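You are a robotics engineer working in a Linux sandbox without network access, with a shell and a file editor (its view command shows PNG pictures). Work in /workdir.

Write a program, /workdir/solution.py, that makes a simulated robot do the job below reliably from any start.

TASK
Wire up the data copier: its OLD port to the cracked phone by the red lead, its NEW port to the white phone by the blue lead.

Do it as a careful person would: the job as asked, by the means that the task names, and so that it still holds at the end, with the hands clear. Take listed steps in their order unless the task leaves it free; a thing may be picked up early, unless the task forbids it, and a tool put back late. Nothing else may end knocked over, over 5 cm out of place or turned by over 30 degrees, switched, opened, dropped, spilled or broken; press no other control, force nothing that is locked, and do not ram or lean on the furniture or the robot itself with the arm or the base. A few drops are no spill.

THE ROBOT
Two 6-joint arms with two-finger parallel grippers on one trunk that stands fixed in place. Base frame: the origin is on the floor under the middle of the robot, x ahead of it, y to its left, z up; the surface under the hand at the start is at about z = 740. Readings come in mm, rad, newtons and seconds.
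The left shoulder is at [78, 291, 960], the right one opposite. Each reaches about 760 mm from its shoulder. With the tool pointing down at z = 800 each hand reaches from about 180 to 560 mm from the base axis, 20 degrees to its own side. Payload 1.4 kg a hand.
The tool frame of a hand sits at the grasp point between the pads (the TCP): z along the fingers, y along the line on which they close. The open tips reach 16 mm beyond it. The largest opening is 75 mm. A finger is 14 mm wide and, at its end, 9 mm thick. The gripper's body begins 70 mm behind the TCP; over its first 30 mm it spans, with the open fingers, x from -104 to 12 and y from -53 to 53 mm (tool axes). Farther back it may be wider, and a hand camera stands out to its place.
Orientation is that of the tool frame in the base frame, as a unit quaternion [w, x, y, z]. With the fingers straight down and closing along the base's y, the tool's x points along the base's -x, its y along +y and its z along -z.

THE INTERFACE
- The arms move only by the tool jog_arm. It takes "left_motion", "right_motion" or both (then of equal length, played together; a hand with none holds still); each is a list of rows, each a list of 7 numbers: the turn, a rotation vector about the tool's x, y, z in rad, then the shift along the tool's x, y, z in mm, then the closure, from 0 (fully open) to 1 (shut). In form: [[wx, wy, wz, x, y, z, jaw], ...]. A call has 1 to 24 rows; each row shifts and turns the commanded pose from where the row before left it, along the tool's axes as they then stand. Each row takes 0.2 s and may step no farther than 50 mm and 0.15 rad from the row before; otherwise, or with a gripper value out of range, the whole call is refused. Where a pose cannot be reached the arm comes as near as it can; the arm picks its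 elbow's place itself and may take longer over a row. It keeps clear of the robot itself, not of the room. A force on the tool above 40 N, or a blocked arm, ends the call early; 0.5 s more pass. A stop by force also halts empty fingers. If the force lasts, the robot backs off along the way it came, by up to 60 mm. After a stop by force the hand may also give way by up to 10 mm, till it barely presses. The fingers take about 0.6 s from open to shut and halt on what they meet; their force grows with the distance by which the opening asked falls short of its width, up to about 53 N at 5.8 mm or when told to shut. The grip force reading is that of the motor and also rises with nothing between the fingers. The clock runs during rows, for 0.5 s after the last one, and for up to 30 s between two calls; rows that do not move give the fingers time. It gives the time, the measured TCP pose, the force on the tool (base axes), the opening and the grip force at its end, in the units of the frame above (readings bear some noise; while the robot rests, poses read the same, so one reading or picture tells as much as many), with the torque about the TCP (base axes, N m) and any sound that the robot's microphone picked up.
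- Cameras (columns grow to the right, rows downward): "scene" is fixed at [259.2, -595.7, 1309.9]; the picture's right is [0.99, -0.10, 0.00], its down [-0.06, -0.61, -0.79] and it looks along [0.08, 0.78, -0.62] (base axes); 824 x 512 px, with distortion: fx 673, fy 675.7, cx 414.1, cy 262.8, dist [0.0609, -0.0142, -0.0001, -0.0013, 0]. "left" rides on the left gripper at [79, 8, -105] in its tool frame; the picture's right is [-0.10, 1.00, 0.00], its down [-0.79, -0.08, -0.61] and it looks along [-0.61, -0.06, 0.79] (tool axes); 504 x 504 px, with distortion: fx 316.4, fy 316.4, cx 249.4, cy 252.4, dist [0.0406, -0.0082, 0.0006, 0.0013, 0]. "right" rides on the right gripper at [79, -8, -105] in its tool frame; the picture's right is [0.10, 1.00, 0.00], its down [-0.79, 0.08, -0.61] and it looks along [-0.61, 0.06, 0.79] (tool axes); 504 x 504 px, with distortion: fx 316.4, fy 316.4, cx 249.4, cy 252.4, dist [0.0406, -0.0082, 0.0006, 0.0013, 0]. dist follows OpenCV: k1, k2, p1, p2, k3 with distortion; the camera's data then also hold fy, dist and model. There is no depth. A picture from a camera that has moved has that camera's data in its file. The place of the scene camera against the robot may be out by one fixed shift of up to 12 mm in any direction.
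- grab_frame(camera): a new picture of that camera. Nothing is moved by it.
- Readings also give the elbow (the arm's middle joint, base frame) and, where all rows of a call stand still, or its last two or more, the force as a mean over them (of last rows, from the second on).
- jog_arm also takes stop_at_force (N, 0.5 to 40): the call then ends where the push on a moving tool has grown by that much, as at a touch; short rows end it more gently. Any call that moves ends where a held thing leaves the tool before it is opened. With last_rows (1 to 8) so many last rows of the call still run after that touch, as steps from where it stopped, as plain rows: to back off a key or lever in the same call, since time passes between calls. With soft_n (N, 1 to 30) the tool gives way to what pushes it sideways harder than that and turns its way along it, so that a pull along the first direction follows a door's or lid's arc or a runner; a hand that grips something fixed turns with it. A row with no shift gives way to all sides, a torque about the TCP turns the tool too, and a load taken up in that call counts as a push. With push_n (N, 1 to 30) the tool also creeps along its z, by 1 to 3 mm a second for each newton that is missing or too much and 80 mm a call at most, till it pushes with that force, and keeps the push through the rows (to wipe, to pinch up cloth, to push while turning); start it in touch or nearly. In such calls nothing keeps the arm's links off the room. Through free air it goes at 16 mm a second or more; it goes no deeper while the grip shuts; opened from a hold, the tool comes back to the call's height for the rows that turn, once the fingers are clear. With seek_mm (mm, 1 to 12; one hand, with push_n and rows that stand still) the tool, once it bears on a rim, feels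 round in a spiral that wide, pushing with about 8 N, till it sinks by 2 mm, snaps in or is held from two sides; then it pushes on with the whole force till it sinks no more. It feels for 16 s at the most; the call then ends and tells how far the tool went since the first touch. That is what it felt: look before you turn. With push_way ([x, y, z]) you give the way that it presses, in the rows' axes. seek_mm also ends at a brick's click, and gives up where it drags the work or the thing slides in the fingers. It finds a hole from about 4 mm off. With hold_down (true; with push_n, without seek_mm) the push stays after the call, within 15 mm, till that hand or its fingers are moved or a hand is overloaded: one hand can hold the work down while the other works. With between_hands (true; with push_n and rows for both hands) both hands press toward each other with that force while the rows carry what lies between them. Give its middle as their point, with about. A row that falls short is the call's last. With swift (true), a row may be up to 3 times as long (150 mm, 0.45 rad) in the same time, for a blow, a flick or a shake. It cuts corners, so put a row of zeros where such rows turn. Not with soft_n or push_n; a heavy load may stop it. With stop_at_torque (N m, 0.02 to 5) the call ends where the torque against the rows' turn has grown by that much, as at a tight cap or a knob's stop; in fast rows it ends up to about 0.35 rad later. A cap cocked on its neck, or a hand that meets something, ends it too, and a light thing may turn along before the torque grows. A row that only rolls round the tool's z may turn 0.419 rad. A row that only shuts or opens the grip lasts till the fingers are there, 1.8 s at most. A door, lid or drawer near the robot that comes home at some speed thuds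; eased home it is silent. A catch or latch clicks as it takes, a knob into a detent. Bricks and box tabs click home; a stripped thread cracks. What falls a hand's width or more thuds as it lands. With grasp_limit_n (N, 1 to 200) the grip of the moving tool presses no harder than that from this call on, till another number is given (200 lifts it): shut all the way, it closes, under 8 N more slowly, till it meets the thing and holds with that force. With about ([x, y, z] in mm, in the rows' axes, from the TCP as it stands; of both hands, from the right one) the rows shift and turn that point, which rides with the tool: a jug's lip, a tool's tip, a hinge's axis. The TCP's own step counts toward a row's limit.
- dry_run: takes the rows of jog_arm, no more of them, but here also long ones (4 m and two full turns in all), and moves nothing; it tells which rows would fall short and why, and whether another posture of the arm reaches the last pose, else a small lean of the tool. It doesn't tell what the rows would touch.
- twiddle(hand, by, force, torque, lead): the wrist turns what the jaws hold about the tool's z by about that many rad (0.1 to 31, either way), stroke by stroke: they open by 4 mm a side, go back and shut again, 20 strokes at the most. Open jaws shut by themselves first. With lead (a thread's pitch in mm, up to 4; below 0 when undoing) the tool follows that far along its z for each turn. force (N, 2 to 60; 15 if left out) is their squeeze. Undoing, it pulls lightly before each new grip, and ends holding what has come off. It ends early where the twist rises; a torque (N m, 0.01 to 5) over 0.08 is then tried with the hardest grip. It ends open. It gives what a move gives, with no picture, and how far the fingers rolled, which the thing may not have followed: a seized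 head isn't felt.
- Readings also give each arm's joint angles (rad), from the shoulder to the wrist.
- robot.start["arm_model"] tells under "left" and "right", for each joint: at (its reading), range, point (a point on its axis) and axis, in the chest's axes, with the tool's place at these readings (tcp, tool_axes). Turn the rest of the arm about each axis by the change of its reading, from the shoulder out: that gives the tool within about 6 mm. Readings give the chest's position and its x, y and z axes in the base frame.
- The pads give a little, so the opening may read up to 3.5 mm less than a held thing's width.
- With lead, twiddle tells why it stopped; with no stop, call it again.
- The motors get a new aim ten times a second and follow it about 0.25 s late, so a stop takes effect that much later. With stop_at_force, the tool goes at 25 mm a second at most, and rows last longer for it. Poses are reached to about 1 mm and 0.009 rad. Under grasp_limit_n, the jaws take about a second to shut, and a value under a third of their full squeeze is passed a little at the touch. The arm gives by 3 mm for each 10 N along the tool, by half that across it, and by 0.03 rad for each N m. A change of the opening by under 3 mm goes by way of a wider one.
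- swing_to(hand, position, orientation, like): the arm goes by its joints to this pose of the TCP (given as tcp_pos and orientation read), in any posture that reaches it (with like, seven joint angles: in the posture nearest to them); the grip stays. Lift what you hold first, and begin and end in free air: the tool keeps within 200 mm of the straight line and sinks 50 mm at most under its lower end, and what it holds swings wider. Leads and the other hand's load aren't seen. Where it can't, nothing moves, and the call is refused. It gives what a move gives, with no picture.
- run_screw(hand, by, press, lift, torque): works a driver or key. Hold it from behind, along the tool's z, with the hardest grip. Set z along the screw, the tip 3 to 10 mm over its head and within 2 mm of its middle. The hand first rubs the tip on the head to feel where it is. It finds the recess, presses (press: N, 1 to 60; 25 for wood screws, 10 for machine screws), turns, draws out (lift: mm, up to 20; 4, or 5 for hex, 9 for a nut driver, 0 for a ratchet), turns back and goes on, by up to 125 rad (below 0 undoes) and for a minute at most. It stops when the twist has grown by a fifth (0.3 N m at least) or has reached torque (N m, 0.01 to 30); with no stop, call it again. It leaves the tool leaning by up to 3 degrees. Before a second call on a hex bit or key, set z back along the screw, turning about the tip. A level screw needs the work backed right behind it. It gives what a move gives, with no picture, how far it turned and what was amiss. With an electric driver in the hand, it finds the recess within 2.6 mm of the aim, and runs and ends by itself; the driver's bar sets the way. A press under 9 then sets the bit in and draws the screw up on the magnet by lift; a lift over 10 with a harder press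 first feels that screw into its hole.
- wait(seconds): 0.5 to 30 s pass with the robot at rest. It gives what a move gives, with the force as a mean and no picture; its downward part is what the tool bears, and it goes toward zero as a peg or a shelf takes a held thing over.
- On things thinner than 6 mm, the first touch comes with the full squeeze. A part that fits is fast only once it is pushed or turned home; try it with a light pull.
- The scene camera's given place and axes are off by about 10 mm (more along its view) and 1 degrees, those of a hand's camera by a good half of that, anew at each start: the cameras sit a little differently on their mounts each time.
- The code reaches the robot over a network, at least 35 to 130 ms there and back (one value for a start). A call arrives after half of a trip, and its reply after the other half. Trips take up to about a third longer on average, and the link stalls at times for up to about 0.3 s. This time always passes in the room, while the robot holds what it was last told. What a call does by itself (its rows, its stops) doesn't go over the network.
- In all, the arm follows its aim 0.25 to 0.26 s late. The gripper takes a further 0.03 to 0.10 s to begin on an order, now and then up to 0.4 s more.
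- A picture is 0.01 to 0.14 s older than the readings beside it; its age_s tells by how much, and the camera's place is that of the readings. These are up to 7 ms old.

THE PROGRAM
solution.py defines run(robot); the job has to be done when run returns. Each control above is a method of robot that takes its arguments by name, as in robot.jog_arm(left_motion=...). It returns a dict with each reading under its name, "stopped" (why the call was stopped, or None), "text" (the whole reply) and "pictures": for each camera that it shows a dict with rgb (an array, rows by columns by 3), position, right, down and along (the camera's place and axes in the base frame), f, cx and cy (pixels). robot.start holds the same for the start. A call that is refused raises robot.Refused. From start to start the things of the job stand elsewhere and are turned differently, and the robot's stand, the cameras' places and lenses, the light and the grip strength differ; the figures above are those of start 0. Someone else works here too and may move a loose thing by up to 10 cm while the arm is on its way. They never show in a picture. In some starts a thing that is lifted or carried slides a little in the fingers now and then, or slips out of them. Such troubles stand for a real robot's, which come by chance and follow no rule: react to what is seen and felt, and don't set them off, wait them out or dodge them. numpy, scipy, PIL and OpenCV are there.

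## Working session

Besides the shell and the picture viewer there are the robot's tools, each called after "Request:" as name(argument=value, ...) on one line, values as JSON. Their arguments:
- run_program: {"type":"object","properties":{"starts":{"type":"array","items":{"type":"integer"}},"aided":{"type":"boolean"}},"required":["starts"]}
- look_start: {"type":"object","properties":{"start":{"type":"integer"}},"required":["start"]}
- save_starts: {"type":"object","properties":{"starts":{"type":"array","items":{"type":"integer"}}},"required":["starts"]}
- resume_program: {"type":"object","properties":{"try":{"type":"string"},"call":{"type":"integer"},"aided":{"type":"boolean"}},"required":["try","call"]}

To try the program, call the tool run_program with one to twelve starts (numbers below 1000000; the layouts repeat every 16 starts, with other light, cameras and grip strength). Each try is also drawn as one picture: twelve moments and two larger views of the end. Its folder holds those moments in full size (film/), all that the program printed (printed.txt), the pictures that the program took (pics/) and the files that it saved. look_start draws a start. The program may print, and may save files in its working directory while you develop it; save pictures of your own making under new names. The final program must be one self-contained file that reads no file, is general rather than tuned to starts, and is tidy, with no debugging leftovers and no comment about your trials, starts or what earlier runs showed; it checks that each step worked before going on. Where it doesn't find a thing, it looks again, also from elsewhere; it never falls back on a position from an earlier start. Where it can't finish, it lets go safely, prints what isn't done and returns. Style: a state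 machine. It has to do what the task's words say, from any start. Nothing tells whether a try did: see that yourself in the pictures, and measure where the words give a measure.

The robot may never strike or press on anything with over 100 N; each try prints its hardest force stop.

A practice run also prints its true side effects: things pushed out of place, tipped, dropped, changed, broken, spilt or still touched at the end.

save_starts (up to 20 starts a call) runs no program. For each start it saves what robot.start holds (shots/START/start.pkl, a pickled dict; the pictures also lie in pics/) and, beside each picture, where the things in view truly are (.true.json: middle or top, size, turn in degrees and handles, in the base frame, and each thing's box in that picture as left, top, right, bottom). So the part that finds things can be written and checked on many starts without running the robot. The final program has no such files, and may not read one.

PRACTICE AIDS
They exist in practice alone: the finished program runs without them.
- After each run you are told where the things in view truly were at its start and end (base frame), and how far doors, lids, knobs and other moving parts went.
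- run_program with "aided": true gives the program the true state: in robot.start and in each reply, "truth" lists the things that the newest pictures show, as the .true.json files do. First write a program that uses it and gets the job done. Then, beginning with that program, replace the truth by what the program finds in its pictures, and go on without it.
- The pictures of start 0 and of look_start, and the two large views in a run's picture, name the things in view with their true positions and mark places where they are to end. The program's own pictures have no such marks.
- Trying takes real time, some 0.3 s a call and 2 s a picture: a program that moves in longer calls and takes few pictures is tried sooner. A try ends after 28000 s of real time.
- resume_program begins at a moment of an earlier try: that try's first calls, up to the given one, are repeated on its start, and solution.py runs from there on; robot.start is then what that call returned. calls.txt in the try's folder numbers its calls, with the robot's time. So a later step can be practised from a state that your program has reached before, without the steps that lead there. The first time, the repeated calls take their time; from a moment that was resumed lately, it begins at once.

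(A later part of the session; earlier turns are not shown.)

```bash
cd /workdir && wc -l *.py *.txt *.sh && cat job.py
```

```text
    42 arm.py
    51 ba.py
    89 ba2.py
    19 cal0.py
    11 calls.py
    13 crops.py
    29 dev.py
    87 e1.py
    14 e1r.py
    22 e2r.py
    28 e3r.py
    36 explib.py
    13 geo.py
   313 job.py
    66 models.py
    14 mont.py
    21 off.py
   207 plan.py
    14 plot.py
    78 rig.py
    52 shapes.py
    17 show.py
   152 sight.py
  1305 solution.py
    16 t1.py
    15 t10.py
    13 t11.py
    20 t12.py
    18 t13.py
    19 t14.py
    10 t15.py
    12 t16.py
    25 t2.py
     8 t3.py
    23 t4.py
    21 t5.py
    11 t6.py
    31 t7.py
    13 t8.py
    14 t9.py
    17 torq.py
   207 vis.py
   194 world.py
    22 x1.py
    26 trace.py.txt
     2 exp.sh
     3 mk.sh
  3433 total
from rig import *

TRIES = 8        # setbacks allowed for each plug
TOUCH = 3.0      # N with which a tip feels for its port
TUG = 3.0        # N of the light pull that tries a plug
ROLL, PITCH, YAW = 3 * DEGREE * np.eye(3)
PUSHES = ((12, PITCH), (14, YAW), (14, ROLL), (16, PITCH), (18, YAW), (18, ROLL), (20, PITCH), (23, YAW), (23, PITCH))


class Job:
    """A state machine: each state is a method that gives the next state."""

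    def __init__(self, robot):
        self.robot, self.world = robot, World(robot.start)
        self.hands = {side: Hand(robot, self.world, side) for side in SIDES}
        self.name = self.grip = self.hold = self.stranded = None
        self.setbacks = dict.fromkeys([None, *PLUGS], 0)

    def run(self):
        state = self.survey
        while state:
            try:
                trace.state(self, state)
                state = state()
            except Setback as setback:
                print(f'{self.name or "survey"}: {setback}')
                trace('SETBACK', setback)
                self.setbacks[self.name] += 1
                state = self.recover

    # Helpers

    @property
    def hand(self):
        return self.hands[self.world.side]

    def use(self, side):
        """Puts this arm to work, with the other one out of its way."""
        if side != self.world.side:
            self.hand.travel(self.hand.rest)
            self.world.side = side

    def picture(self):
        side = self.world.side
        return Picture(self.robot.grab_frame(camera=side)['pictures'][side])

    def look(self):
        picture = self.picture()
        register(self.world, picture)
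        return picture

    def views(self, points, distance=250, each=1):
        """Takes pictures of these points on the table, one after the other."""
        for point in points:
            sides = sorted(SIDES, key=lambda side: side != self.world.side)
            for side, tool in islice(view_poses(self.world, np.r_[point[:2], TABLE_Z], distance, sides), each):
                self.use(side)
                self.hand.jaw = 0.0
                self.hand.go(tool)
                yield self.look()

    def find(self, name):
        """Looks for a loose plug: where it was last seen, in its port, then all along the devices."""
        world, port = self.world, self.world.port(name)
        points = [world.poses[name][:3, 3]] if name in world.poses else []
        points += [apply(port, (x, y, 0)) for x in (-110, -20, -200) for y in (0, 120, -120, 240, -240)]
        for picture in self.views(points):
            if name in sight_lying(world, picture, PLUGS[name].colour):
                return True
            if self.sight_in_port(picture, name):
                return True
        world.poses.pop(name, None)
        return False

    def sight_in_port(self, picture, name):
        return sight_near(self.world, picture, name, self.world.port(name) @ frame((-2, 0, 0)), IN_PORT)

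    def lies(self, name):
        return self.world.pose(name)[2, 3] < TABLE_Z + 20

    def grasp_pose(self):
        pose = self.world.poses[self.name]
        return (laid_flat(pose, PLUGS[self.name].kind) if self.lies(self.name) else pose) @ self.grip.tool

    def check_grip(self):
        if self.hand.width < PLUGS[self.name].kind.width / 2:
            raise Setback('the plug is not between the fingers')

    def watch(self):
        """Measures the held plug against the devices; gives the place of its tip."""
        self.check_grip()
        world, picture = self.world, self.look()
        if not sight_near(world, picture, self.name, self.hold, IN_HAND):
            if not sight_near(world, picture, self.name, self.hold, SLID, 15):
                raise Setback('the plug is not seen in the fingers')
        if np.linalg.norm(offset(self.hold, world.poses[self.name]) * (1, 0, 1, 0, 30, 0)) > 2.5:
            trace('  slid', deg(offset(self.hold, world.poses[self.name])))
            self.hold = world.poses[self.name]
        trace.held(self)
        return self.tip_place()

    def tip(self):
        """The tip of the held plug in the tool frame."""
        return self.world.poses[self.name] @ frame((PLUGS[self.name].kind.shell_length, 0, 0))

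    def tip_place(self):
        """Where the tip is against the port's mouth: how deep, how far left and how high."""
        return (inverse(self.world.port(self.name)) @ self.world.tool() @ self.tip())[:3, 3]

    def aim(self, place, lean=(0, 0, 0)):
        """The tool pose that brings the tip to this place against the port's mouth, turned by lean."""
        return self.world.port(self.name) @ frame(place, rotation(lean)) @ inverse(self.tip())

    def pressing(self, place, newtons, lean=(0, 0, 0)):
        """The command under which the tip, at this place, pushes along the port."""
        return self.hand.command_for(self.aim(place, lean), newtons * self.world.port(self.name)[:3, 0], self.tip()[:3, 3])

    def rock(self, place, newtons, lean):
        """Pushes while rocking the plug to and fro about its tip, then eases off; tells whether it snapped in."""
        way = [self.pressing(place, newtons, way * lean) for way in (0, 1, 1, -1, -1, 1, 1, -1, -1, 0)]
        self.hand.play(way + [self.pressing(place, TOUCH)], 45)
        trace('  rock', newtons, lean.argmax(), place)
        return 'snap' in self.hand.heard

    def held_grip(self):
        return Grip(self.world.side, inverse(self.world.poses[self.name]))

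    def let_go(self):
        """Opens the fingers and lifts them off the plug."""
        world, hand = self.world, self.hand
        pose = world.pose(self.name)
        hand.set_opening(PLUGS[self.name].kind.width + 14)
        world.held = None
        world.place(self.name, pose, LYING)
        hand.steer(raised(world.tool(), 35), 12)

    # States

    def survey(self):
        """Moves the right arm aside, finds each camera's place on its hand, and finds the three devices."""
        world, start, right = self.world, self.robot.start, self.hands['right']
        hints = []
        for camera in ('scene', 'right', 'left'):
            picture = Picture(start['pictures'][camera])
            hints += [apply(guess, (-20, 0, 0)) for guess in copier_guesses(picture, picture.told)]
            if camera in SIDES:
                world.side = camera
                trace('hand', camera, world.copy().fit(picture, ['hand'], 15))
                world.fit(picture, ['hand'], 15)
        right.rest = np.array([-1.6, 0.35, 1.2, 1.3, 1.57, 0.0])
        right.play([np.r_[right.joints[0], right.rest[1:]], right.rest], 40)
        hints += [np.array([x, y, 0]) for x in (420, 560) for y in (0, -200, 200)]
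        for picture in self.views(hints, 340, each=2):
            sight_devices(world, picture)
            if all(name in world.poses for name in DEVICES):
                for colour in (RED, BLUE):
                    sight_lying(world, picture, colour)
                return self.choose
        print('The copier and the two phones were not all found.')
        return self.withdraw

    def choose(self):
        """Takes the next plug in the task's order."""
        for self.name in PLUGS:
            if self.name not in self.world.seated and self.setbacks[self.name] < TRIES:
                return self.locate
        return self.withdraw

    def locate(self):
        """Finds the plug and a grip for it. A plug out of reach is to be drawn out by the lead's other end."""
        world, name, partner = self.world, self.name, PLUGS[self.name].partner
        self.stranded = None
        if partner not in world.seated and self.find(partner) and not choose_grip(world, partner, world.poses[partner]):
            self.stranded = partner
        if not self.find(name):
            raise Setback('the plug was not found')
        self.grip = choose_grip(world, name, world.poses[name])
        if self.grip is None:
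            raise Setback('the plug is out of reach')
        trace.grip(self)
        return self.grasp

    def grasp(self):
        """Comes down on the plug, looking again at each step, and takes it."""
        world, name, kind = self.world, self.name, PLUGS[self.name].kind
        self.use(self.grip.side)
        hand, on_table = self.hand, self.lies(name)
        hand.jaw = 1 - OPEN / 75
        hand.go(raised(self.grasp_pose(), 55))
        for height in (30, 12, -1.5 * on_table, -1.5 * on_table, -1.5 * on_table, None):
            picture, before = self.look(), world.poses[name]
            seen = sight_near(world, picture, name, before, LYING if on_table else IN_PORT, 12)
            if not seen and name not in sight_lying(world, picture, PLUGS[name].colour):
                raise Setback('the plug is no longer where it was')
            if np.linalg.norm(offset(before, world.poses[name]) * (1, 1, 0, 0, 0, 60)) > 25:
                raise Setback('the plug has been moved')
            miss = apply(inverse(laid_flat(world.poses[name], kind)), [world.tool()[:3, 3], self.grasp_pose()[:3, 3]])
            miss = miss[0] - miss[1]
            trace('  miss', miss, trace.fit, trace.score)
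            trace.plug(world, name)
            if height is None or abs(miss[0]) < 1.5 and abs(miss[1]) < 4 and miss[2] < 1.2:
                break
            hand.steer(raised(self.grasp_pose(), height))
        hand.set_opening(0)
        self.check_grip()
        self.hold = squared(inverse(world.tool()) @ world.poses[name], inverse(self.grip.tool))
        world.held = name
        world.place(name, self.hold, IN_HAND)
        trace('  width', hand.width)
        hand.steer(raised(world.tool(), 30))
        self.watch()
        return self.tow if self.stranded else self.carry

    def tow(self):
        """Draws the lead's other end out to where a hand can take it."""
        world = self.world
        tool = tow_pose(world, self.held_grip(), self.stranded, world.poses[self.stranded][:3, 3])
        if tool is None:
            return self.set_down
        trace('  tow to', tool[:3, 3])
        self.hand.go(tool, 15)
        world.poses.pop(self.stranded)
        self.check_grip()
        return self.carry

    def carry(self):
        """Brings the tip before the port in steps that shrink, so that the joints' friction is learned."""
        if not can_insert(self.world, self.name, self.held_grip(), gap=-2.0, spare=0.04):
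            return self.set_down
        self.hand.go(self.aim((-STAND_OFF, 0, 18)), 20)
        self.watch()
        for place in ((-STAND_OFF, 0, 5), (-STAND_OFF + 1, 0, 0), (-6, 0, 0), (-3, 0, 0)):
            self.hand.steer(self.aim(place))
            self.watch()
        return self.enter

    def enter(self):
        """Slides the tip over the face, pressing lightly, till it sinks into the port."""
        aim = np.zeros(3)
        for turn in range(16):
            self.hand.play([self.pressing(aim, TOUCH)], 8)
            place = self.watch()
            if np.abs(place[1:]).max() < 1.4:
                self.rock(aim, 7, (PITCH, YAW)[turn % 2])
                place = self.watch()
                if place[0] > 3.5:
                    return self.seat
            if np.abs(place[1:]).max() > 5:
                break
            aim[1:] -= np.clip(2 * place[1:], -3, 3)
        raise Setback('the tip did not find the port')

    def seat(self):
        """Rocks the plug home, pushing harder each time, till it has snapped in and sinks no more."""
        place, snapped = self.tip_place(), False
        for newtons, lean in PUSHES:
            before, snapped = snapped, self.rock((place[0] + 1, 0, 0), newtons, lean) or snapped
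            place = self.watch()
            if place[0] < 3 or np.abs(place[1:]).max() > 2:
                raise Setback('the tip has left the port')
            if before:
                return self.release
        raise Setback('the plug did not snap in')

    def release(self):
        """Tries the plug with a light pull and lets go of it."""
        depth = self.tip_place()[0]
        self.hand.play([self.pressing((depth, 0, 0), newtons) for newtons in (-TUG, -TUG, 0)], 15)
        if 'pop' in self.hand.heard or self.watch()[0] < depth - 2:
            raise Setback('the plug came out again')
        self.let_go()
        self.world.poses[self.name] = self.world.port(self.name)
        self.world.seated.add(self.name)
        return self.choose

    def set_down(self):
        """Lays the plug where a better grip can be taken."""
        world, hand, grip = self.world, self.hand, self.held_grip()
        place = next((place for place in handy_places(world, self.name) if can_grasp(world, self.name, place, grip)), None)
        if place is None:
            raise Setback('there is no place to lay the plug')
        trace('  lay at', deg(offset(world.port(self.name), place)))
        hand.go(raised(place @ grip.tool, 20), 20)
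        self.check_grip()
        self.look()
        for height in (8, 0):
            hand.steer(raised(place @ grip.tool, height))
        self.let_go()
        return self.choose

    def recover(self):
        self.name = None
        return None

    def withdraw(self):
        """Takes the hands clear and tells what is not done."""
        self.hand.travel(self.hand.rest)
        for name, plug in PLUGS.items():
            if name not in self.world.seated:
                print(f'Not done: the {name} is not in the {plug.device}.')
        return None


def squared(hold, meant):
    """A plug's pose in the tool frame once the fingers have centred it and turned it parallel to them."""
    across = np.array([0, np.sign(meant[1, 1]), 0])
    along = np.cross(across, hold[:3, 2])
    along /= np.linalg.norm(along)
    return frame(hold[:3, 3] * (1, 0, 1), np.c_[along, across, np.cross(along, across)])


def run(robot):
    Job(robot).run()
```

```bash
cd /workdir && cat arm.py world.py
```

```text
from vis import *
class Chain:
    """Forward and inverse kinematics of one arm."""
    def __init__(self, start, side):
        model = start['arm_model'][side]
        self.live = [i for i, (low, high) in enumerate(model['range']) if high > low]
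        chest = frame(start['chest position'], axes_from(start['chest axes']))
        self.points = apply(chest, np.array(model['point'])[self.live])
        self.axes = np.array(model['axis'])[self.live] @ chest[:3, :3].T
        self.axes /= np.linalg.norm(self.axes, axis=1)[:, None]
        self.zero = np.array(model['at'])[self.live]
        self.limits = np.array(model['range'])[self.live]
        self.tool = chest @ frame(model['tcp'], axes_from(model['tool_axes']))
    def walk(self, joints):
        moved, points, axes = np.eye(4), [], []
        for point, axis, angle in zip(self.points, self.axes, joints - self.zero):
            points.append(apply(moved, point))
            axes.append(moved[:3, :3] @ axis)
            turn = rotation(axis * angle)
            moved = moved @ frame(point - turn @ point, turn)
        return moved @ self.tool, np.array(points), np.array(axes)
    def pose(self, joints):
        return self.walk(joints)[0]
    def jacobian(self, joints):
        """The tool's pose and its motion, in its own axes, for each joint's turn."""
        tool, points, axes = self.walk(joints)
        return tool, np.hstack([np.cross(axes, tool[:3, 3] - points) @ tool[:3, :3], axes @ tool[:3, :3]]).T
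    def facing(self, point):
        """A middling posture whose arm points toward this place."""
        now, wanted = self.tool[:2, 3] - self.points[0, :2], point[:2] - self.points[0, :2]
        turn = np.arctan2(now[0] * wanted[1] - now[1] * wanted[0], now @ wanted)
        return np.array([self.zero[0] + turn * self.axes[0, 2], 0.6, 1.6, 0.5, 1.57, 0.0])
    def solve(self, target, guess):
        joints, scale = np.array(guess, float), np.array([1, 1, 1, 200, 200, 200])
        for _ in range(30):
            tool, slopes = self.jacobian(joints)
            error, slopes = offset(tool, target) * scale, slopes * scale[:, None]
            if np.abs(error).max() < 0.01:
                break
            step = np.linalg.solve(slopes.T @ slopes + 25 * np.eye(6), slopes.T @ error)
            joints += step * min(1, 0.3 / np.abs(step).max())
        return joints, float(np.abs(error).max())
from vis import *
from models import *
from arm import *
import copy
from collections import namedtuple

Plug = namedtuple('Plug', 'kind colour device port partner')
PLUGS = {
    'wide red plug': Plug(WIDE, RED, 'copier', (0, 32, 38.8), 'small red plug'),
    'small red plug': Plug(SMALL, RED, 'cracked phone', (0, 0, 33.7), 'wide red plug'),
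    'wide blue plug': Plug(WIDE, BLUE, 'copier', (0, -32, 38.8), 'small blue plug'),
    'small blue plug': Plug(SMALL, BLUE, 'white phone', (0, 0, 33.7), 'wide blue plug'),
}
DEVICES = ('copier', 'cracked phone', 'white phone')
SIDES = ('left', 'right')
SOLIDS = {'plate': plate_solids(), 'copier': copier_solids(),
          'cracked phone': phone_solids(BLACK), 'white phone': phone_solids(WHITE),
          **{name: plug_solids(plug.kind, plug.colour) for name, plug in PLUGS.items()}}
ARM_PARTS = [(side, part) for side in SIDES for part in ('joints', 'base', 'play', 'mount')]
BLOCKS = {name: np.arange(6 * i, 6 * i + 6) for i, name in enumerate([*ARM_PARTS, *SOLIDS])}


def spread(mm, degrees):
    """Standard deviations of a pose, from one or three numbers each for shift and turn."""
    return np.r_[np.broadcast_to(mm, 3), np.broadcast_to(degrees, 3) * DEGREE]


PLAY = spread(1.2, 0.25)


def carry_over(pose):
    """Turns a small step of a frame into the step of another that sits at pose within it."""
    back = inverse(pose)
    matrix = np.kron(np.eye(2), back[:3, :3])
    matrix[:3, 3:] = np.cross(back[:3, 3], back[:3, :3].T).T
    return matrix


def told_pose(reply, side):
    w, x, y, z = reply[side + '_orientation']
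    return frame(reply[side + '_tcp_pos'], Rot.from_quat([x, y, z, w]).as_matrix())


class World:
    """One Kalman filter over the arms' errors, the cameras' mounts and the poses of the things.

    The pose of the held plug is kept in the frame of the tool at work, all others in the base frame.
    """

    def __init__(self, start):
        self.chains = {side: Chain(start, side) for side in SIDES}
        self.side, self.held, self.seated = 'left', None, set()
        self.poses, self.joints, self.joint_errors, self.openings = {}, {}, {}, {}
        self.doubt = np.eye(6 * len(BLOCKS))
        self.place('plate', frame(start['chest position']), spread(2, 0.1))
        for side, chain in self.chains.items():
            self.joints[side], self.joint_errors[side] = chain.zero, np.zeros(6)
            self.forget((side, 'joints'), np.full(6, 2.5 * DEGREE))
            self.place((side, 'base'), frame(chain.points[0]), spread(8, 1.5))
            self.place((side, 'play'), np.eye(4), PLAY)
            mount = inverse(told_pose(start, side)) @ Picture(start['pictures'][side]).told
            self.place((side, 'mount'), mount, spread((4, 4, 6), 0.6))
            self.follow(side, start)

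    def copy(self):
        """A twin on which a guess can be tried."""
        twin = copy.copy(self)
        twin.poses, twin.joint_errors, twin.doubt = dict(self.poses), dict(self.joint_errors), self.doubt.copy()
        return twin

    def adopt(self, twin):
        vars(self).update(vars(twin))

    def forget(self, name, sigma):
        self.doubt[BLOCKS[name]] = self.doubt[:, BLOCKS[name]] = 0
        self.loosen(name, sigma)

    def loosen(self, name, sigma):
        self.doubt[BLOCKS[name], BLOCKS[name]] += sigma ** 2

    def place(self, name, pose, sigma):
        self.poses[name] = pose
        self.forget(name, sigma)

    def follow(self, side, reply):
        """Takes in an arm's readings; the farther it went, the less its last play tells."""
        joints = np.array(reply[side + '_joint angles'])[self.chains[side].live]
        kept, play = 0.9 * np.exp(-np.abs(joints - self.joints[side]).max() / 0.3), (side, 'play')
        self.joints[side], self.openings[side] = joints, reply[side + '_width']
        self.poses[play] = nudge(np.eye(4), kept * offset(np.eye(4), self.poses[play]))
        self.doubt[BLOCKS[play]] *= kept
        self.doubt[:, BLOCKS[play]] *= kept
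        self.loosen(play, PLAY * np.sqrt(1 - kept ** 2))

    def stand(self, side):
        """How the arm truly stands against its model."""
        return self.poses[side, 'base'] @ frame(-self.chains[side].points[0])

    def tool(self, side=None, joints=None):
        """The true pose of a tool, by default of the one at work and as it now stands."""
        side = side or self.side
        joints = self.joints[side] if joints is None else joints
        return self.stand(side) @ self.chains[side].pose(joints + self.joint_errors[side]) @ self.poses[side, 'play']

    def camera(self):
        return self.tool() @ self.poses[self.side, 'mount']

    def pose(self, name):
        return self.tool() @ self.poses[name] if name == self.held else self.poses[name]

    def port(self, name):
        """The pose of this plug when it is home."""
        return self.poses[PLUGS[name].device] @ frame(PLUGS[name].port)

    def joints_for(self, side, tool):
        """The joint readings at which the tool truly has this pose, and how far they miss it."""
        chain, target = self.chains[side], inverse(self.stand(side)) @ tool @ inverse(self.poses[side, 'play'])
        joints, miss = chain.solve(target, chain.facing(target[:3, 3]))
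        return joints - self.joint_errors[side], miss

    def scene(self):
        """The names of the known things, and their solids and poses."""
        names = [name for name in SOLIDS if name in self.poses]
        things = [(SOLIDS[name], self.pose(name)) for name in names]
        return names + ['hand'], things + [(hand_solids(self.openings[self.side]), self.tool())]

    def outline(self, picture, wanted, spacing):
        names, things = self.scene()
        indices = [names.index(name) for name in wanted if name in names]
        points = outline_points(picture, self.camera(), things, indices, spacing)
        points['name'] = np.array(names)[points['thing']]
        return points

    def slopes(self, picture, points):
        """How each outline point moves along its normal with each number of the filter."""
        side, tool, to_camera = self.side, self.tool(), inverse(self.camera())
        by_tool = np.zeros((6, len(self.doubt)))
        by_tool[:, BLOCKS[side, 'joints']] = self.chains[side].jacobian(self.joints[side] + self.joint_errors[side])[1]
        by_tool[:, BLOCKS[side, 'base']] = carry_over(inverse(self.poses[side, 'base']) @ tool)
        by_tool[:, BLOCKS[side, 'play']] = np.eye(6)
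        by_arm = carry_over(self.poses[side, 'mount']) @ by_tool
        slopes = np.zeros((len(points['name']), len(self.doubt)))
        for name in sorted(set(points['name'])):
            mine = np.flatnonzero(points['name'] == name)
            pose = to_camera @ (tool if name == 'hand' else self.pose(name))
            seen = apply(pose, points['local'][mine])
            slope = edge_slopes(picture, seen, points['normal'][mine])
            by_camera = -np.c_[slope, np.cross(seen, slope)]
            if name not in ('hand', self.held):
                slopes[mine] = by_camera @ by_arm
            slopes[np.ix_(mine, BLOCKS[side, 'mount'])] = by_camera
            if name != 'hand':
                slope = slope @ pose[:3, :3]
                slopes[np.ix_(mine, BLOCKS[name])] = np.c_[slope, np.cross(points['local'][mine], slope)]
        return slopes

    def shift(self, step):
        for side in SIDES:
            self.joint_errors[side] = self.joint_errors[side] + step[BLOCKS[side, 'joints']]
        for name in self.poses:
            self.poses[name] = nudge(self.poses[name], step[BLOCKS[name]])

    def fit(self, picture, wanted, search=0, reaches=(5, 3, 2, 2)):
        """Fits the outlines of the wanted things to the picture; gives their weight and the share that fits.

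        With search, the outline is first shifted as a whole by up to that many pixels. A plug is
        fitted alone, with the camera held still, and its blurred rim may be wider or narrower all round.
        """
        alone = wanted[0] in PLUGS
        free = BLOCKS[wanted[0]] if alone else np.arange(BLOCKS[DEVICES[-1]][-1] + 1)
        prior = np.eye(len(free) + 1) * (4 if alone else 1e6)
        prior[:-1, :-1] = np.linalg.inv(self.doubt[np.ix_(free, free)])
        gone, whole = np.zeros(len(prior)), np.zeros(len(self.doubt))
        for reach in ([None] if search else []) + list(reaches):
            points = self.outline(picture, wanted, (2.0 if alone else 3.0) if reach else 5.0)
            if len(points['name']) < 8:
                return 0.0, 0.0
            if reach:
                errors, sure = find_edges(picture, points, reach)
            else:
                errors, sure, reach = points['normal'] @ best_shift(picture, points, search), 1.0, 10
            slopes, step = np.c_[self.slopes(picture, points)[:, free], np.ones(len(errors))], np.zeros(len(gone))
            for turn in range(5):
                outlier = ((errors - slopes @ step) / (0.3 * reach)) ** 2 if turn else 0
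                weights = points['weight'] * sure / (1 + outlier) / (0.5 * reach) ** 2
                knowledge = prior + slopes.T @ (slopes * weights[:, None])
                step = np.linalg.solve(knowledge, slopes.T @ (weights * errors) - prior @ gone)
            gone[:-1] += step[:-1]
            whole[free] = step[:-1]
            self.shift(whole)
        self.doubt[np.ix_(free, free)] = np.linalg.inv(knowledge)[:-1, :-1]
        fits = (np.abs(errors - slopes @ step) < 1.0) & (sure > 0.3)
        trace.last = points, errors - slopes @ step, sure
        return float(points['weight'].sum()), float(np.average(fits, weights=points['weight']))
```

```bash
cd /workdir && cat sight.py plan.py rig.py
```

```text
from world import *

FIXED = (*DEVICES, 'plate')
LYING = spread((5, 5, 0.7), (5, 3, 12))
IN_PORT = spread((3, 0.5, 0.5), 1.5)
IN_HAND = spread(1.5, 0.5)
SLID = spread((6, 1.5, 6), (0.7, 12, 0.7))


def on_height(picture, camera, pixels, z):
    """Where the rays through these pixels meet a level plane."""
    ways = picture.rays(pixels) @ camera[:3, :3].T
    return camera[:3, 3] + ways * ((z - camera[2, 3]) / np.minimum(ways[:, 2], -1e-3))[:, None]


def silhouette(picture, pose, solids):
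    """A mask of the pixels that these solids cover, at this pose in the camera's frame."""
    mask = np.zeros(picture.size[::-1], np.uint8)
    for solid in solids:
        corners = apply(pose, solid.vertices)
        if corners[:, 2].min() > 5:
            cv2.fillConvexPoly(mask, cv2.convexHull((picture.project(corners) * 8).round().astype(np.int32)), 1, shift=3)
    return mask > 0


def copier_guesses(picture, camera):
    """Poses of the copier that would explain its red OLD and blue NEW label side by side."""
    labels = {RED: [], BLUE: []}
    for colour, mask in picture.masks.items():
        mask = cv2.morphologyEx(mask.astype(np.uint8), cv2.MORPH_CLOSE, np.ones((3, 3), np.uint8))
        for ring in cv2.findContours(mask, cv2.RETR_EXTERNAL, cv2.CHAIN_APPROX_NONE)[0]:
            on_top = on_height(picture, camera, ring[:, 0], TABLE_Z + 60)[:, :2]
            middle, sides, _ = cv2.minAreaRect(on_top.astype(np.float32))
            if len(ring) > 12 and 12 < min(sides) < 55 and 25 < max(sides) < 85:
                labels[colour].append(np.array(middle))
    return [level(*(red + blue) / 2, TABLE_Z, np.arctan2(blue[0] - red[0], red[1] - blue[1])) @ frame((-16.5, 0, 0))
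            for red in labels[RED] for blue in labels[BLUE] if 42 < np.linalg.norm(red - blue) < 90]


def best_guess(world, picture, name, poses, sigma, search=0, reaches=(6, 4, 3, 2, 2)):
    """Fits a thing from each of these poses; gives the best score and the world that goes with it."""
    best = 0.0, world
    for pose in poses:
        twin = world.copy()
        twin.place(name, pose, sigma)
        weight, share = twin.fit(picture, [name], search, reaches)
        best = max(best, (share * weight / (weight + 3), twin), key=lambda tried: tried[0])
    return best


def sight_devices(world, picture):
    """Finds the devices that are not yet known: the copier by its labels, the phones in the row beside it."""
    if 'copier' not in world.poses:
        guesses = copier_guesses(picture, world.camera())
        score, twin = best_guess(world, picture, 'copier', guesses, spread((30, 30, 0.01), (0.01, 0.01, 6)), 10, (8, 6, 4, 3, 2, 2))
        trace('copier', score)
        if score < 0.55:
            return
        world.adopt(twin)
    for name in DEVICES[1:]:
        if name not in world.poses:
            row = [world.poses['copier'] @ frame((0, way * y, 0)) for way in (1, -1) for y in range(135, 300, 50)]
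            score, twin = best_guess(world, picture, name, row, spread((15, 25, 0.01), (0.01, 0.01, 2)), 25, (4, 3, 2, 2))
            trace(name, score, name in twin.poses and deg(offset(twin.poses['copier'], twin.poses[name])))
            if score > 0.6:
                world.adopt(twin)


def register(world, picture):
    """Finds the camera's true pose from the things that stand fixed; tells whether that worked."""
    for name in DEVICES:
        world.loosen(name, spread((0.15, 0.15, 0), (0, 0, 0.05)))
    points = world.outline(picture, FIXED, 8.0)
    if points['weight'].sum() < 12:
        return False
    slopes = world.slopes(picture, points)
    for surprise in (0, 4, 10):
        twin = world.copy()
        twin.loosen((world.side, 'play'), surprise * PLAY)
        doubt = np.sqrt(np.percentile(np.sum(slopes @ twin.doubt * slopes, axis=1), 80))
        search = np.clip(2.5 * doubt, 6, 90)
        weight, share = twin.fit(picture, FIXED, search, (12, 8, 5, 3, 2, 2) if search > 20 else (5, 3, 2, 2))
        trace.fit = round(search), round(weight), round(share, 2)
        if share > 0.62:
            world.adopt(twin)
            return True
    trace('not registered', trace.fit)
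    return False


def plug_patches(world, picture, colour):
    """The mask of a lead's colour, and the middles of those patches that are too thick for its cord."""
    camera, mask = world.camera(), picture.masks[colour].copy()
    printed = [solid for solid in SOLIDS['copier'] if solid.finish in (RED, BLUE, IGNORE)]
    mask &= ~silhouette(picture, inverse(camera) @ world.poses['copier'], printed)
    for name in world.seated:
        mask &= ~silhouette(picture, inverse(camera) @ world.poses[name], SOLIDS[name])
    depth = (on_height(picture, camera, np.c_[columns, rows], TABLE_Z + 5) - camera[:3, 3]) @ camera[:3, 2]
    radius = cv2.distanceTransform(mask.astype(np.uint8), cv2.DIST_L2, 5)[rows, columns] * depth / picture.focal[0]
    thick = np.zeros(mask.shape, np.uint8)
    thick[rows, columns] = (radius > 4.0) & (depth < 480)
    middles = cv2.connectedComponentsWithStats(cv2.dilate(thick, np.ones((3, 3), np.uint8)))[3]
    return mask, middles[1:]


def lying_guesses(world, picture, name, mask, pixel):
    """The two poses on the table in which the plug best explains the patch at this pixel."""
    kind, camera, solids = PLUGS[name].kind, world.camera(), SOLIDS[name]
    middle, scored = on_height(picture, camera, pixel, TABLE_Z + kind.height / 2)[0], []
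    for yaw in np.arange(24) * np.pi / 12:
        pose = level(*middle, yaw) @ frame((kind.length / 2, 0, 0))
        body, shell, tail = (silhouette(picture, inverse(camera) @ pose, part) for part in (solids[:1], solids[1:2], solids[2:]))
        cover = [np.count_nonzero(mask & part) / (np.count_nonzero(part) + 3) for part in (body, tail & ~body, shell & ~body)]
        scored.append((cover[0] + 0.3 * cover[1] - 0.2 * cover[2], pose))
    return [pose for score, pose in sorted(scored, key=lambda guess: -guess[0])[:2] if score > 0.6]


def in_view(world, picture, name):
    """Whether the whole plug lies within the picture."""
    corners = apply(inverse(world.camera()) @ world.pose(name), np.vstack([solid.vertices for solid in SOLIDS[name][:3]]))
    pixels = picture.project(corners)
    return corners[:, 2].min() > 20 and pixels.min() > 4 and (pixels < picture.size - 5).all()


def sight_lying(world, picture, colour):
    """Finds the plugs of a lead that lie on the table; gives the names of those that were seen well."""
    loose = [name for name, plug in PLUGS.items() if plug.colour == colour and name not in (world.held, *world.seated)]
    bare = world.copy()
    for name in loose:
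        bare.poses.pop(name, None)
    mask, patches = plug_patches(bare, picture, colour)
    found = {}
    for pixel in patches:
        tried = [(*best_guess(bare, picture, name, lying_guesses(bare, picture, name, mask, pixel), LYING), name) for name in loose]
        score, twin, name = max(tried, key=lambda guess: guess[0])
        if score > 0.3: trace(' patch', pixel.round(), [(n, round(s, 2)) for s, _, n in tried])
        if score > found.get(name, (0.66,))[0] and in_view(twin, picture, name):
            found[name] = score, twin.poses[name]
    for name, (_, pose) in found.items():
        world.place(name, pose, LYING)
        trace.plug(world, name)
    return set(found)


def sight_near(world, picture, name, pose, sigma, search=0):
    """Fits a plug that should be near this pose; tells whether it is there."""
    score, twin = best_guess(world, picture, name, [pose], sigma, search, (4, 3, 2, 2))
    trace.score = round(score, 2)
    if score > 0.62:
        world.adopt(twin)
    return score > 0.62
from sight import *
from functools import lru_cache
from itertools import islice, product

TILTS = np.array([28, 34, 22, 40, 15, 8, 0, -8, -15, -20, -24]) * DEGREE  # the best first
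GRIP_BACK = 20.5   # from the plug's shoulder back to the TCP
OPEN = 36.0        # the opening with which the fingers come down round a plug
STAND_OFF = 10.0   # the gap between tip and port at which the last approach begins
LEAD_SPAN = 370.0  # between the shoulders of a taut lead
Grip = namedtuple('Grip', 'side tool')  # which arm, and the tool's pose in the plug's frame


def leaning(position, yaw, tilt):
    """A tool pose with the fingers pointing down, leaning by tilt toward the direction yaw."""
    return frame(position, rotation((0, 0, yaw)) @ rotation((0, -tilt, 0)) @ np.diag([-1.0, 1, -1]))


def raised(pose, height):
    return frame((0, 0, height)) @ pose


def laid_flat(pose, kind):
    """The pose in which a plug would lie on the table under this one."""
    return level(*pose[:2, 3], TABLE_Z + kind.height / 2, yaw_of(pose))


def grips(kind, turns=(0,)):
    """Ways to hold a plug by its sides with the fingertips level with its underside, the best first."""
    for turn, tilt, side in product(turns, TILTS, SIDES):
        tips = 16 * np.cos(tilt) + max(7 * np.sin(tilt), -5.3 * np.sin(tilt))
        about_middle = level(-kind.length / 2, 0, 0, turn * DEGREE)
        yield Grip(side, about_middle @ leaning((kind.length / 2 - GRIP_BACK, 0, tips - kind.height / 2), 0, tilt))


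@lru_cache(maxsize=None)
def hand_balls(opening):
    """Balls (x, y, z, radius) in the tool frame that cover the fingers, and others for the rest of the hand."""
    def line(first, last, count, radius):
        return np.c_[np.linspace(first, last, count), np.full(count, radius)]
    fingers = []
    for side, x, outer in product((1, -1), (1, 2), (0, 1)):
        corners = [(section[x], side * (opening / 2 + outer * section[3]), section[0]) for section in FINGER_SECTIONS]
        fingers += [line(a, b, 9, 0) for a, b in zip(corners, corners[1:])]
    body = [line((-90, y, z), (0, y, z), 7, 12) for y in (-45, 45) for z in (-75, -90)]
    body += [line((-44, 0, -100), (-44, 0, -175), 5, 34), line((0, 0, -122), (70, 0, -122), 7, 12)]
    body += [line((86, -8, -114), (86, 8, -114), 2, 17)]
    return np.vstack(fingers), np.vstack(body)


def obstacles(world, side, ignored=None):
    """Boxes (pose, lowest corner, highest corner) of which this arm must keep clear."""
    idle = world.tool(SIDES[side == 'left'])
    boxes = [(world.poses['plate'], (-170, -430, -900), (165, 430, -32)), (idle, (-120, -80, -300), (115, 80, 35))]
    if 'copier' in world.poses:
        boxes += [(world.poses['copier'], (0, -65, 0), (89, 65, 60)), (world.poses['copier'], (-600, 430, 0), (600, 600, 900))]
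    for name in DEVICES[1:]:
        if name in world.poses:
            boxes += [(world.poses[name], (0, -38, 0), (156, 38, 41)), (world.poses[name], (66, -46, 0), (105, 46, 38))]
    return boxes + [(world.poses[name], (-50, -9, -5), (0, 9, 5)) for name in world.seated if name != ignored]


def clearance(boxes, balls):
    gaps = []
    for pose, low, high in boxes:
        local = apply(inverse(pose), balls[:, :3])
        beyond = np.maximum(low - local, local - high)
        gaps.append((np.linalg.norm(beyond.clip(0), axis=1) + beyond.max(1).clip(max=0) - balls[:, 3]).min())
    return min(gaps)


def hand_clearance(boxes, tool, opening):
    """The least gap between the hand and the boxes or the table; the fingertips may touch the table."""
    fingers, body = (np.c_[apply(tool, balls[:, :3]), balls[:, 3]] for balls in hand_balls(round(opening)))
    above = min((body[:, 2] - body[:, 3]).min() - TABLE_Z - 8, fingers[:, 2].min() - TABLE_Z + 8)
    return min(above, clearance(boxes, np.vstack([fingers, body])))


def arm_clearance(world, boxes, side, joints):
    """The least gap between the forearm or wrist and the boxes."""
    links = apply(world.stand(side), world.chains[side].walk(joints + world.joint_errors[side])[1])
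    middles = np.vstack([np.linspace(links[2], links[3], 6), links[4]])
    return clearance(boxes, np.c_[middles, np.full(len(middles), 45)])


def reachable(world, side, tools, opening, ignored=None, gap=1.0, spare=0.1):
    """Whether the arm can take all these tool poses, clear of everything and with some joint travel to spare."""
    boxes, (low, high) = obstacles(world, side, ignored), world.chains[side].limits.T
    if any(hand_clearance(boxes, tool, opening) < gap for tool in tools):
        return False
    for tool in tools:
        joints, miss = world.joints_for(side, tool)
        if miss > 0.5 or min((joints - low).min(), (high - joints).min()) < spare or joints[2] < 0.3:
            return False
        if arm_clearance(world, boxes, side, joints) < 0:
            return False
    return True


def can_grasp(world, name, pose, grip):
    """Whether a plug at this pose can be taken, or let go, with this grip."""
    tool = pose @ grip.tool
    return reachable(world, grip.side, [tool, raised(tool, 25), raised(tool, 55)], OPEN, name)


def can_insert(world, name, grip, gap=0.5, spare=0.1):
    """Whether a plug held with this grip can be pushed home and let go."""
    home = world.port(name) @ grip.tool
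    before = world.port(name) @ frame((-STAND_OFF - PLUGS[name].kind.shell_length, 0, 0)) @ grip.tool
    return reachable(world, grip.side, [home, before, raised(home, 40)], 28, name, gap, spare)


def direct_grips(world, name):
    """The grips with which this plug can be pushed home, the best first."""
    return [grip for grip in grips(PLUGS[name].kind) if can_insert(world, name, grip)]


def handy_places(world, name):
    """Places on the table in front of the devices from which the plug can be taken straight to its port."""
    plug, direct = PLUGS[name], direct_grips(world, name)
    others = [world.poses[other] for other in PLUGS if other != name and other in world.poses]
    places = [laid_flat(world.port(name) @ level(x, y, 0, turn * DEGREE), plug.kind)
              for turn, x, y in product((0, -25, 25, -45), (-60, -95, -130, -165), range(-160, 200, 40))]
    places.sort(key=lambda place: np.linalg.norm(offset(world.port(name), place) * (1, 1, 0, 0, 0, 120)))
    for place in places:
        if any(np.linalg.norm(apply(place, (-15, 0, 0))[:2] - apply(other, (-25, 0, 0))[:2]) < 60 for other in others):
            continue
        shifted = [place @ frame(step) for step in ((-10, 8, 0), (-10, -8, 0), (10, 0, 0))]
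        if any(all(can_grasp(world, name, pose, grip) for pose in shifted) for grip in direct):
            yield place


def choose_grip(world, name, pose):
    """A grip for the plug at this pose: one that serves for its port, or else one that can move it."""
    for grip in direct_grips(world, name):
        if can_grasp(world, name, pose, grip):
            return grip
    places = None
    for grip in grips(PLUGS[name].kind, (0, 180, -25, 25, 155, 205, -45, 45)):
        if can_grasp(world, name, pose, grip):
            places = list(islice(handy_places(world, name), 12)) if places is None else places
            if any(can_grasp(world, name, place, grip) for place in places):
                return grip
    return None


def tow_pose(world, grip, stranded, position):
    """A tool pose to which to carry one end of a lead so that the other, now at position, is drawn into the open."""
    copier, kind = world.poses['copier'], PLUGS[stranded].kind
    for drawn, turn in product(range(60, 220, 30), (90, 80, 100, -90, -80, -100, 70, 110)):
        along = level(*position[:2], TABLE_Z + kind.height / 2, yaw_of(copier) + turn * DEGREE)
        arrives, end = along @ level(drawn, 0, 0, np.pi), apply(along, (drawn + LEAD_SPAN, 0, 70))
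        if not -195 < apply(inverse(copier), arrives[:3, 3])[0] < -55 or apply(inverse(copier), end)[0] > -40:
            continue
        short = along @ level(drawn - 50, 0, 0, np.pi)
        if not all(any(can_grasp(world, stranded, pose, way) for way in grips(kind, (0, 180))) for pose in (short, arrives)):
            continue
        for swing in (45, 20, 70, 0, 90):
            tool = level(*end, yaw_of(copier) + np.sign(turn) * swing * DEGREE) @ grip.tool
            if reachable(world, grip.side, [tool], 20, gap=10):
                return tool
    return None


def view_poses(world, point, distance, sides):
    """Arms and tool poses, one for each heading, that show a point on the table above the fingers."""
    ahead = yaw_of(world.poses['copier']) if 'copier' in world.poses else np.arctan2(point[1], point[0])
    for side, turn in product(sides, (0, -40, 40, -75, 75)):
        in_tool = apply(world.poses[side, 'mount'], (0, -0.3 * distance, distance))
        for tilt in (15, 28, 0, 40, -12):
            tool = leaning(point, ahead + turn * DEGREE, tilt * DEGREE) @ frame(-in_tool)
            if reachable(world, side, [tool], 75, gap=15):
                yield side, tool
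                break


def route(world, side, goal, opening):
    """Joint waypoints by which the arm gets to the goal's joints, over whatever stands in the way."""
    boxes, (low, high) = obstacles(world, side), world.chains[side].limits.T

    def gap(joints):
        tool = world.tool(side, joints)
        gaps = [hand_clearance(boxes, tool, opening), arm_clearance(world, boxes, side, joints)]
        if world.held and side == world.side:
            gaps.append(clearance(boxes, np.c_[apply(tool @ world.poses[world.held], [(0, 0, 0), (6, 0, 0)]), (8, 6)]))
        return min(gaps)

    def over(joints, height, out):
        tool = world.tool(side, joints)
        lifted = frame((out, 0, max(0, height - tool[2, 3]))) @ tool
        return np.clip(world.joints_for(side, lifted)[0], low + 0.03, high - 0.03)

    def margin(way):
        stops = [start] + way
        line = np.vstack([np.linspace(a, b, 12) for a, b in zip(stops, stops[1:])])
        gone = np.abs(line - start).max(1), np.abs(line - goal).max(1)
        wanted = np.minimum(10, np.minimum(gap(start) - 2 + 25 * gone[0], gap(goal) - 2 + 25 * gone[1]))
        return min(gap(joints) - least for joints, least in zip(line, wanted))

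    start, tried = world.joints[side], []
    for height, out in product(TABLE_Z + np.array([62, 90, 130, 180, 240]), (0, 35, 80)):
        way = [over(start, TABLE_Z + 62, 0), over(start, height, out), over(goal, height, out), over(goal, TABLE_Z + 62, 0), goal]
        tried.append((margin(way), way))
        if tried[-1][0] >= 0:
            break
    trace.route = len(tried), round(max(m for m, _ in tried), 1)
    best, way = max(tried, key=lambda option: option[0])
    return way if best > -8 else None
from plan import *

STIFFNESS = np.array([80, 80, 80, 11, 11, 11]) * 1000.0  # of the joints, N mm for each rad


class Setback(Exception):
    """A step did not work as it should."""


class Hand:
    """One arm. Its moves are given as true poses and sent as rows along straight lines of its joints."""

    def __init__(self, robot, world, side):
        self.robot, self.world, self.side, self.chain = robot, world, side, world.chains[side]
        self.command, self.lag = world.joints[side], np.zeros(6)
        self.jaw, self.heard = 0.0, ''
        self.rest = self.command

    @property
    def joints(self):
        return self.world.joints[self.side]

    @property
    def width(self):
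        return self.world.openings[self.side]

    def play(self, way, pace):
        """Sends the command through these joints, by pace mm a row at most; gives the reason if it was stopped."""
        poses = [self.chain.pose(self.command)]
        for first, last in zip([self.command] + way, way):
            line = [self.chain.pose(joints) for joints in np.linspace(first, last, 9)]
            steps = np.array([offset(a, b) for a, b in zip(line, line[1:])])
            rows = 8 * max(np.linalg.norm(steps[:, :3], axis=1).max() / pace, np.linalg.norm(steps[:, 3:], axis=1).max() / 0.13)
            poses += [self.chain.pose(joints) for joints in np.linspace(first, last, int(rows) + 2)[1:]]
        rows = [[*map(float, np.roll(offset(a, b), 3)), self.jaw] for a, b in zip(poses, poses[1:])]
        self.command, self.heard = way[-1], ''
        for first in range(0, len(rows), 24):
            reply = self.robot.jog_arm(**{self.side + '_motion': rows[first:first + 24]})
            self.world.follow(self.side, reply)
            self.heard += str(reply.get('heard', ''))
            if reply['stopped']:
                self.command, self.lag = self.joints, np.zeros(6)
                return reply['stopped']
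        return None

    def set_opening(self, opening):
        self.jaw = float(1 - opening / 75)
        self.play([self.command] * 2, 10)

    def travel(self, goal, pace=35):
        """Goes to these joints through free air."""
        way = route(self.world, self.side, goal, max(self.width, 75 * (1 - self.jaw)))
        if way is None:
            raise Setback('there is no clear way')
        self.lag = np.zeros(6)
        stopped = self.play(way, pace)
        trace('travel', self.side, trace.route, 'err', deg(offset(self.world.tool(self.side, goal), self.world.tool(self.side))))
        if stopped:
            raise Setback('the arm was stopped on its way')
        if np.linalg.norm(offset(self.chain.pose(goal), self.chain.pose(self.joints)) * (1, 1, 1, 200, 200, 200)) > 30:
            self.command = self.joints

    def go(self, tool, pace=35):
        self.travel(self.world.joints_for(self.side, tool)[0], pace)

    def command_for(self, tool, force=(0, 0, 0), point=(0, 0, 0)):
        """The command under which the soft joints hold the tool at this pose while a point of it pushes."""
        joints = self.world.joints_for(self.side, tool)[0]
        slopes = self.chain.jacobian(joints + self.world.joint_errors[self.side])[1]
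        force = tool[:3, :3].T @ force
        low, high = self.chain.limits.T
        return np.clip(joints + self.lag + slopes.T @ np.r_[force, np.cross(point, force)] / STIFFNESS, low, high)

    def steer(self, tool, pace=8):
        """Makes a short move in free air, and learns by how much the joints trail their command."""
        stopped = self.play([self.command_for(tool)], pace)
        self.lag = np.clip(self.command - self.joints, -0.08, 0.08)
        return stopped
```

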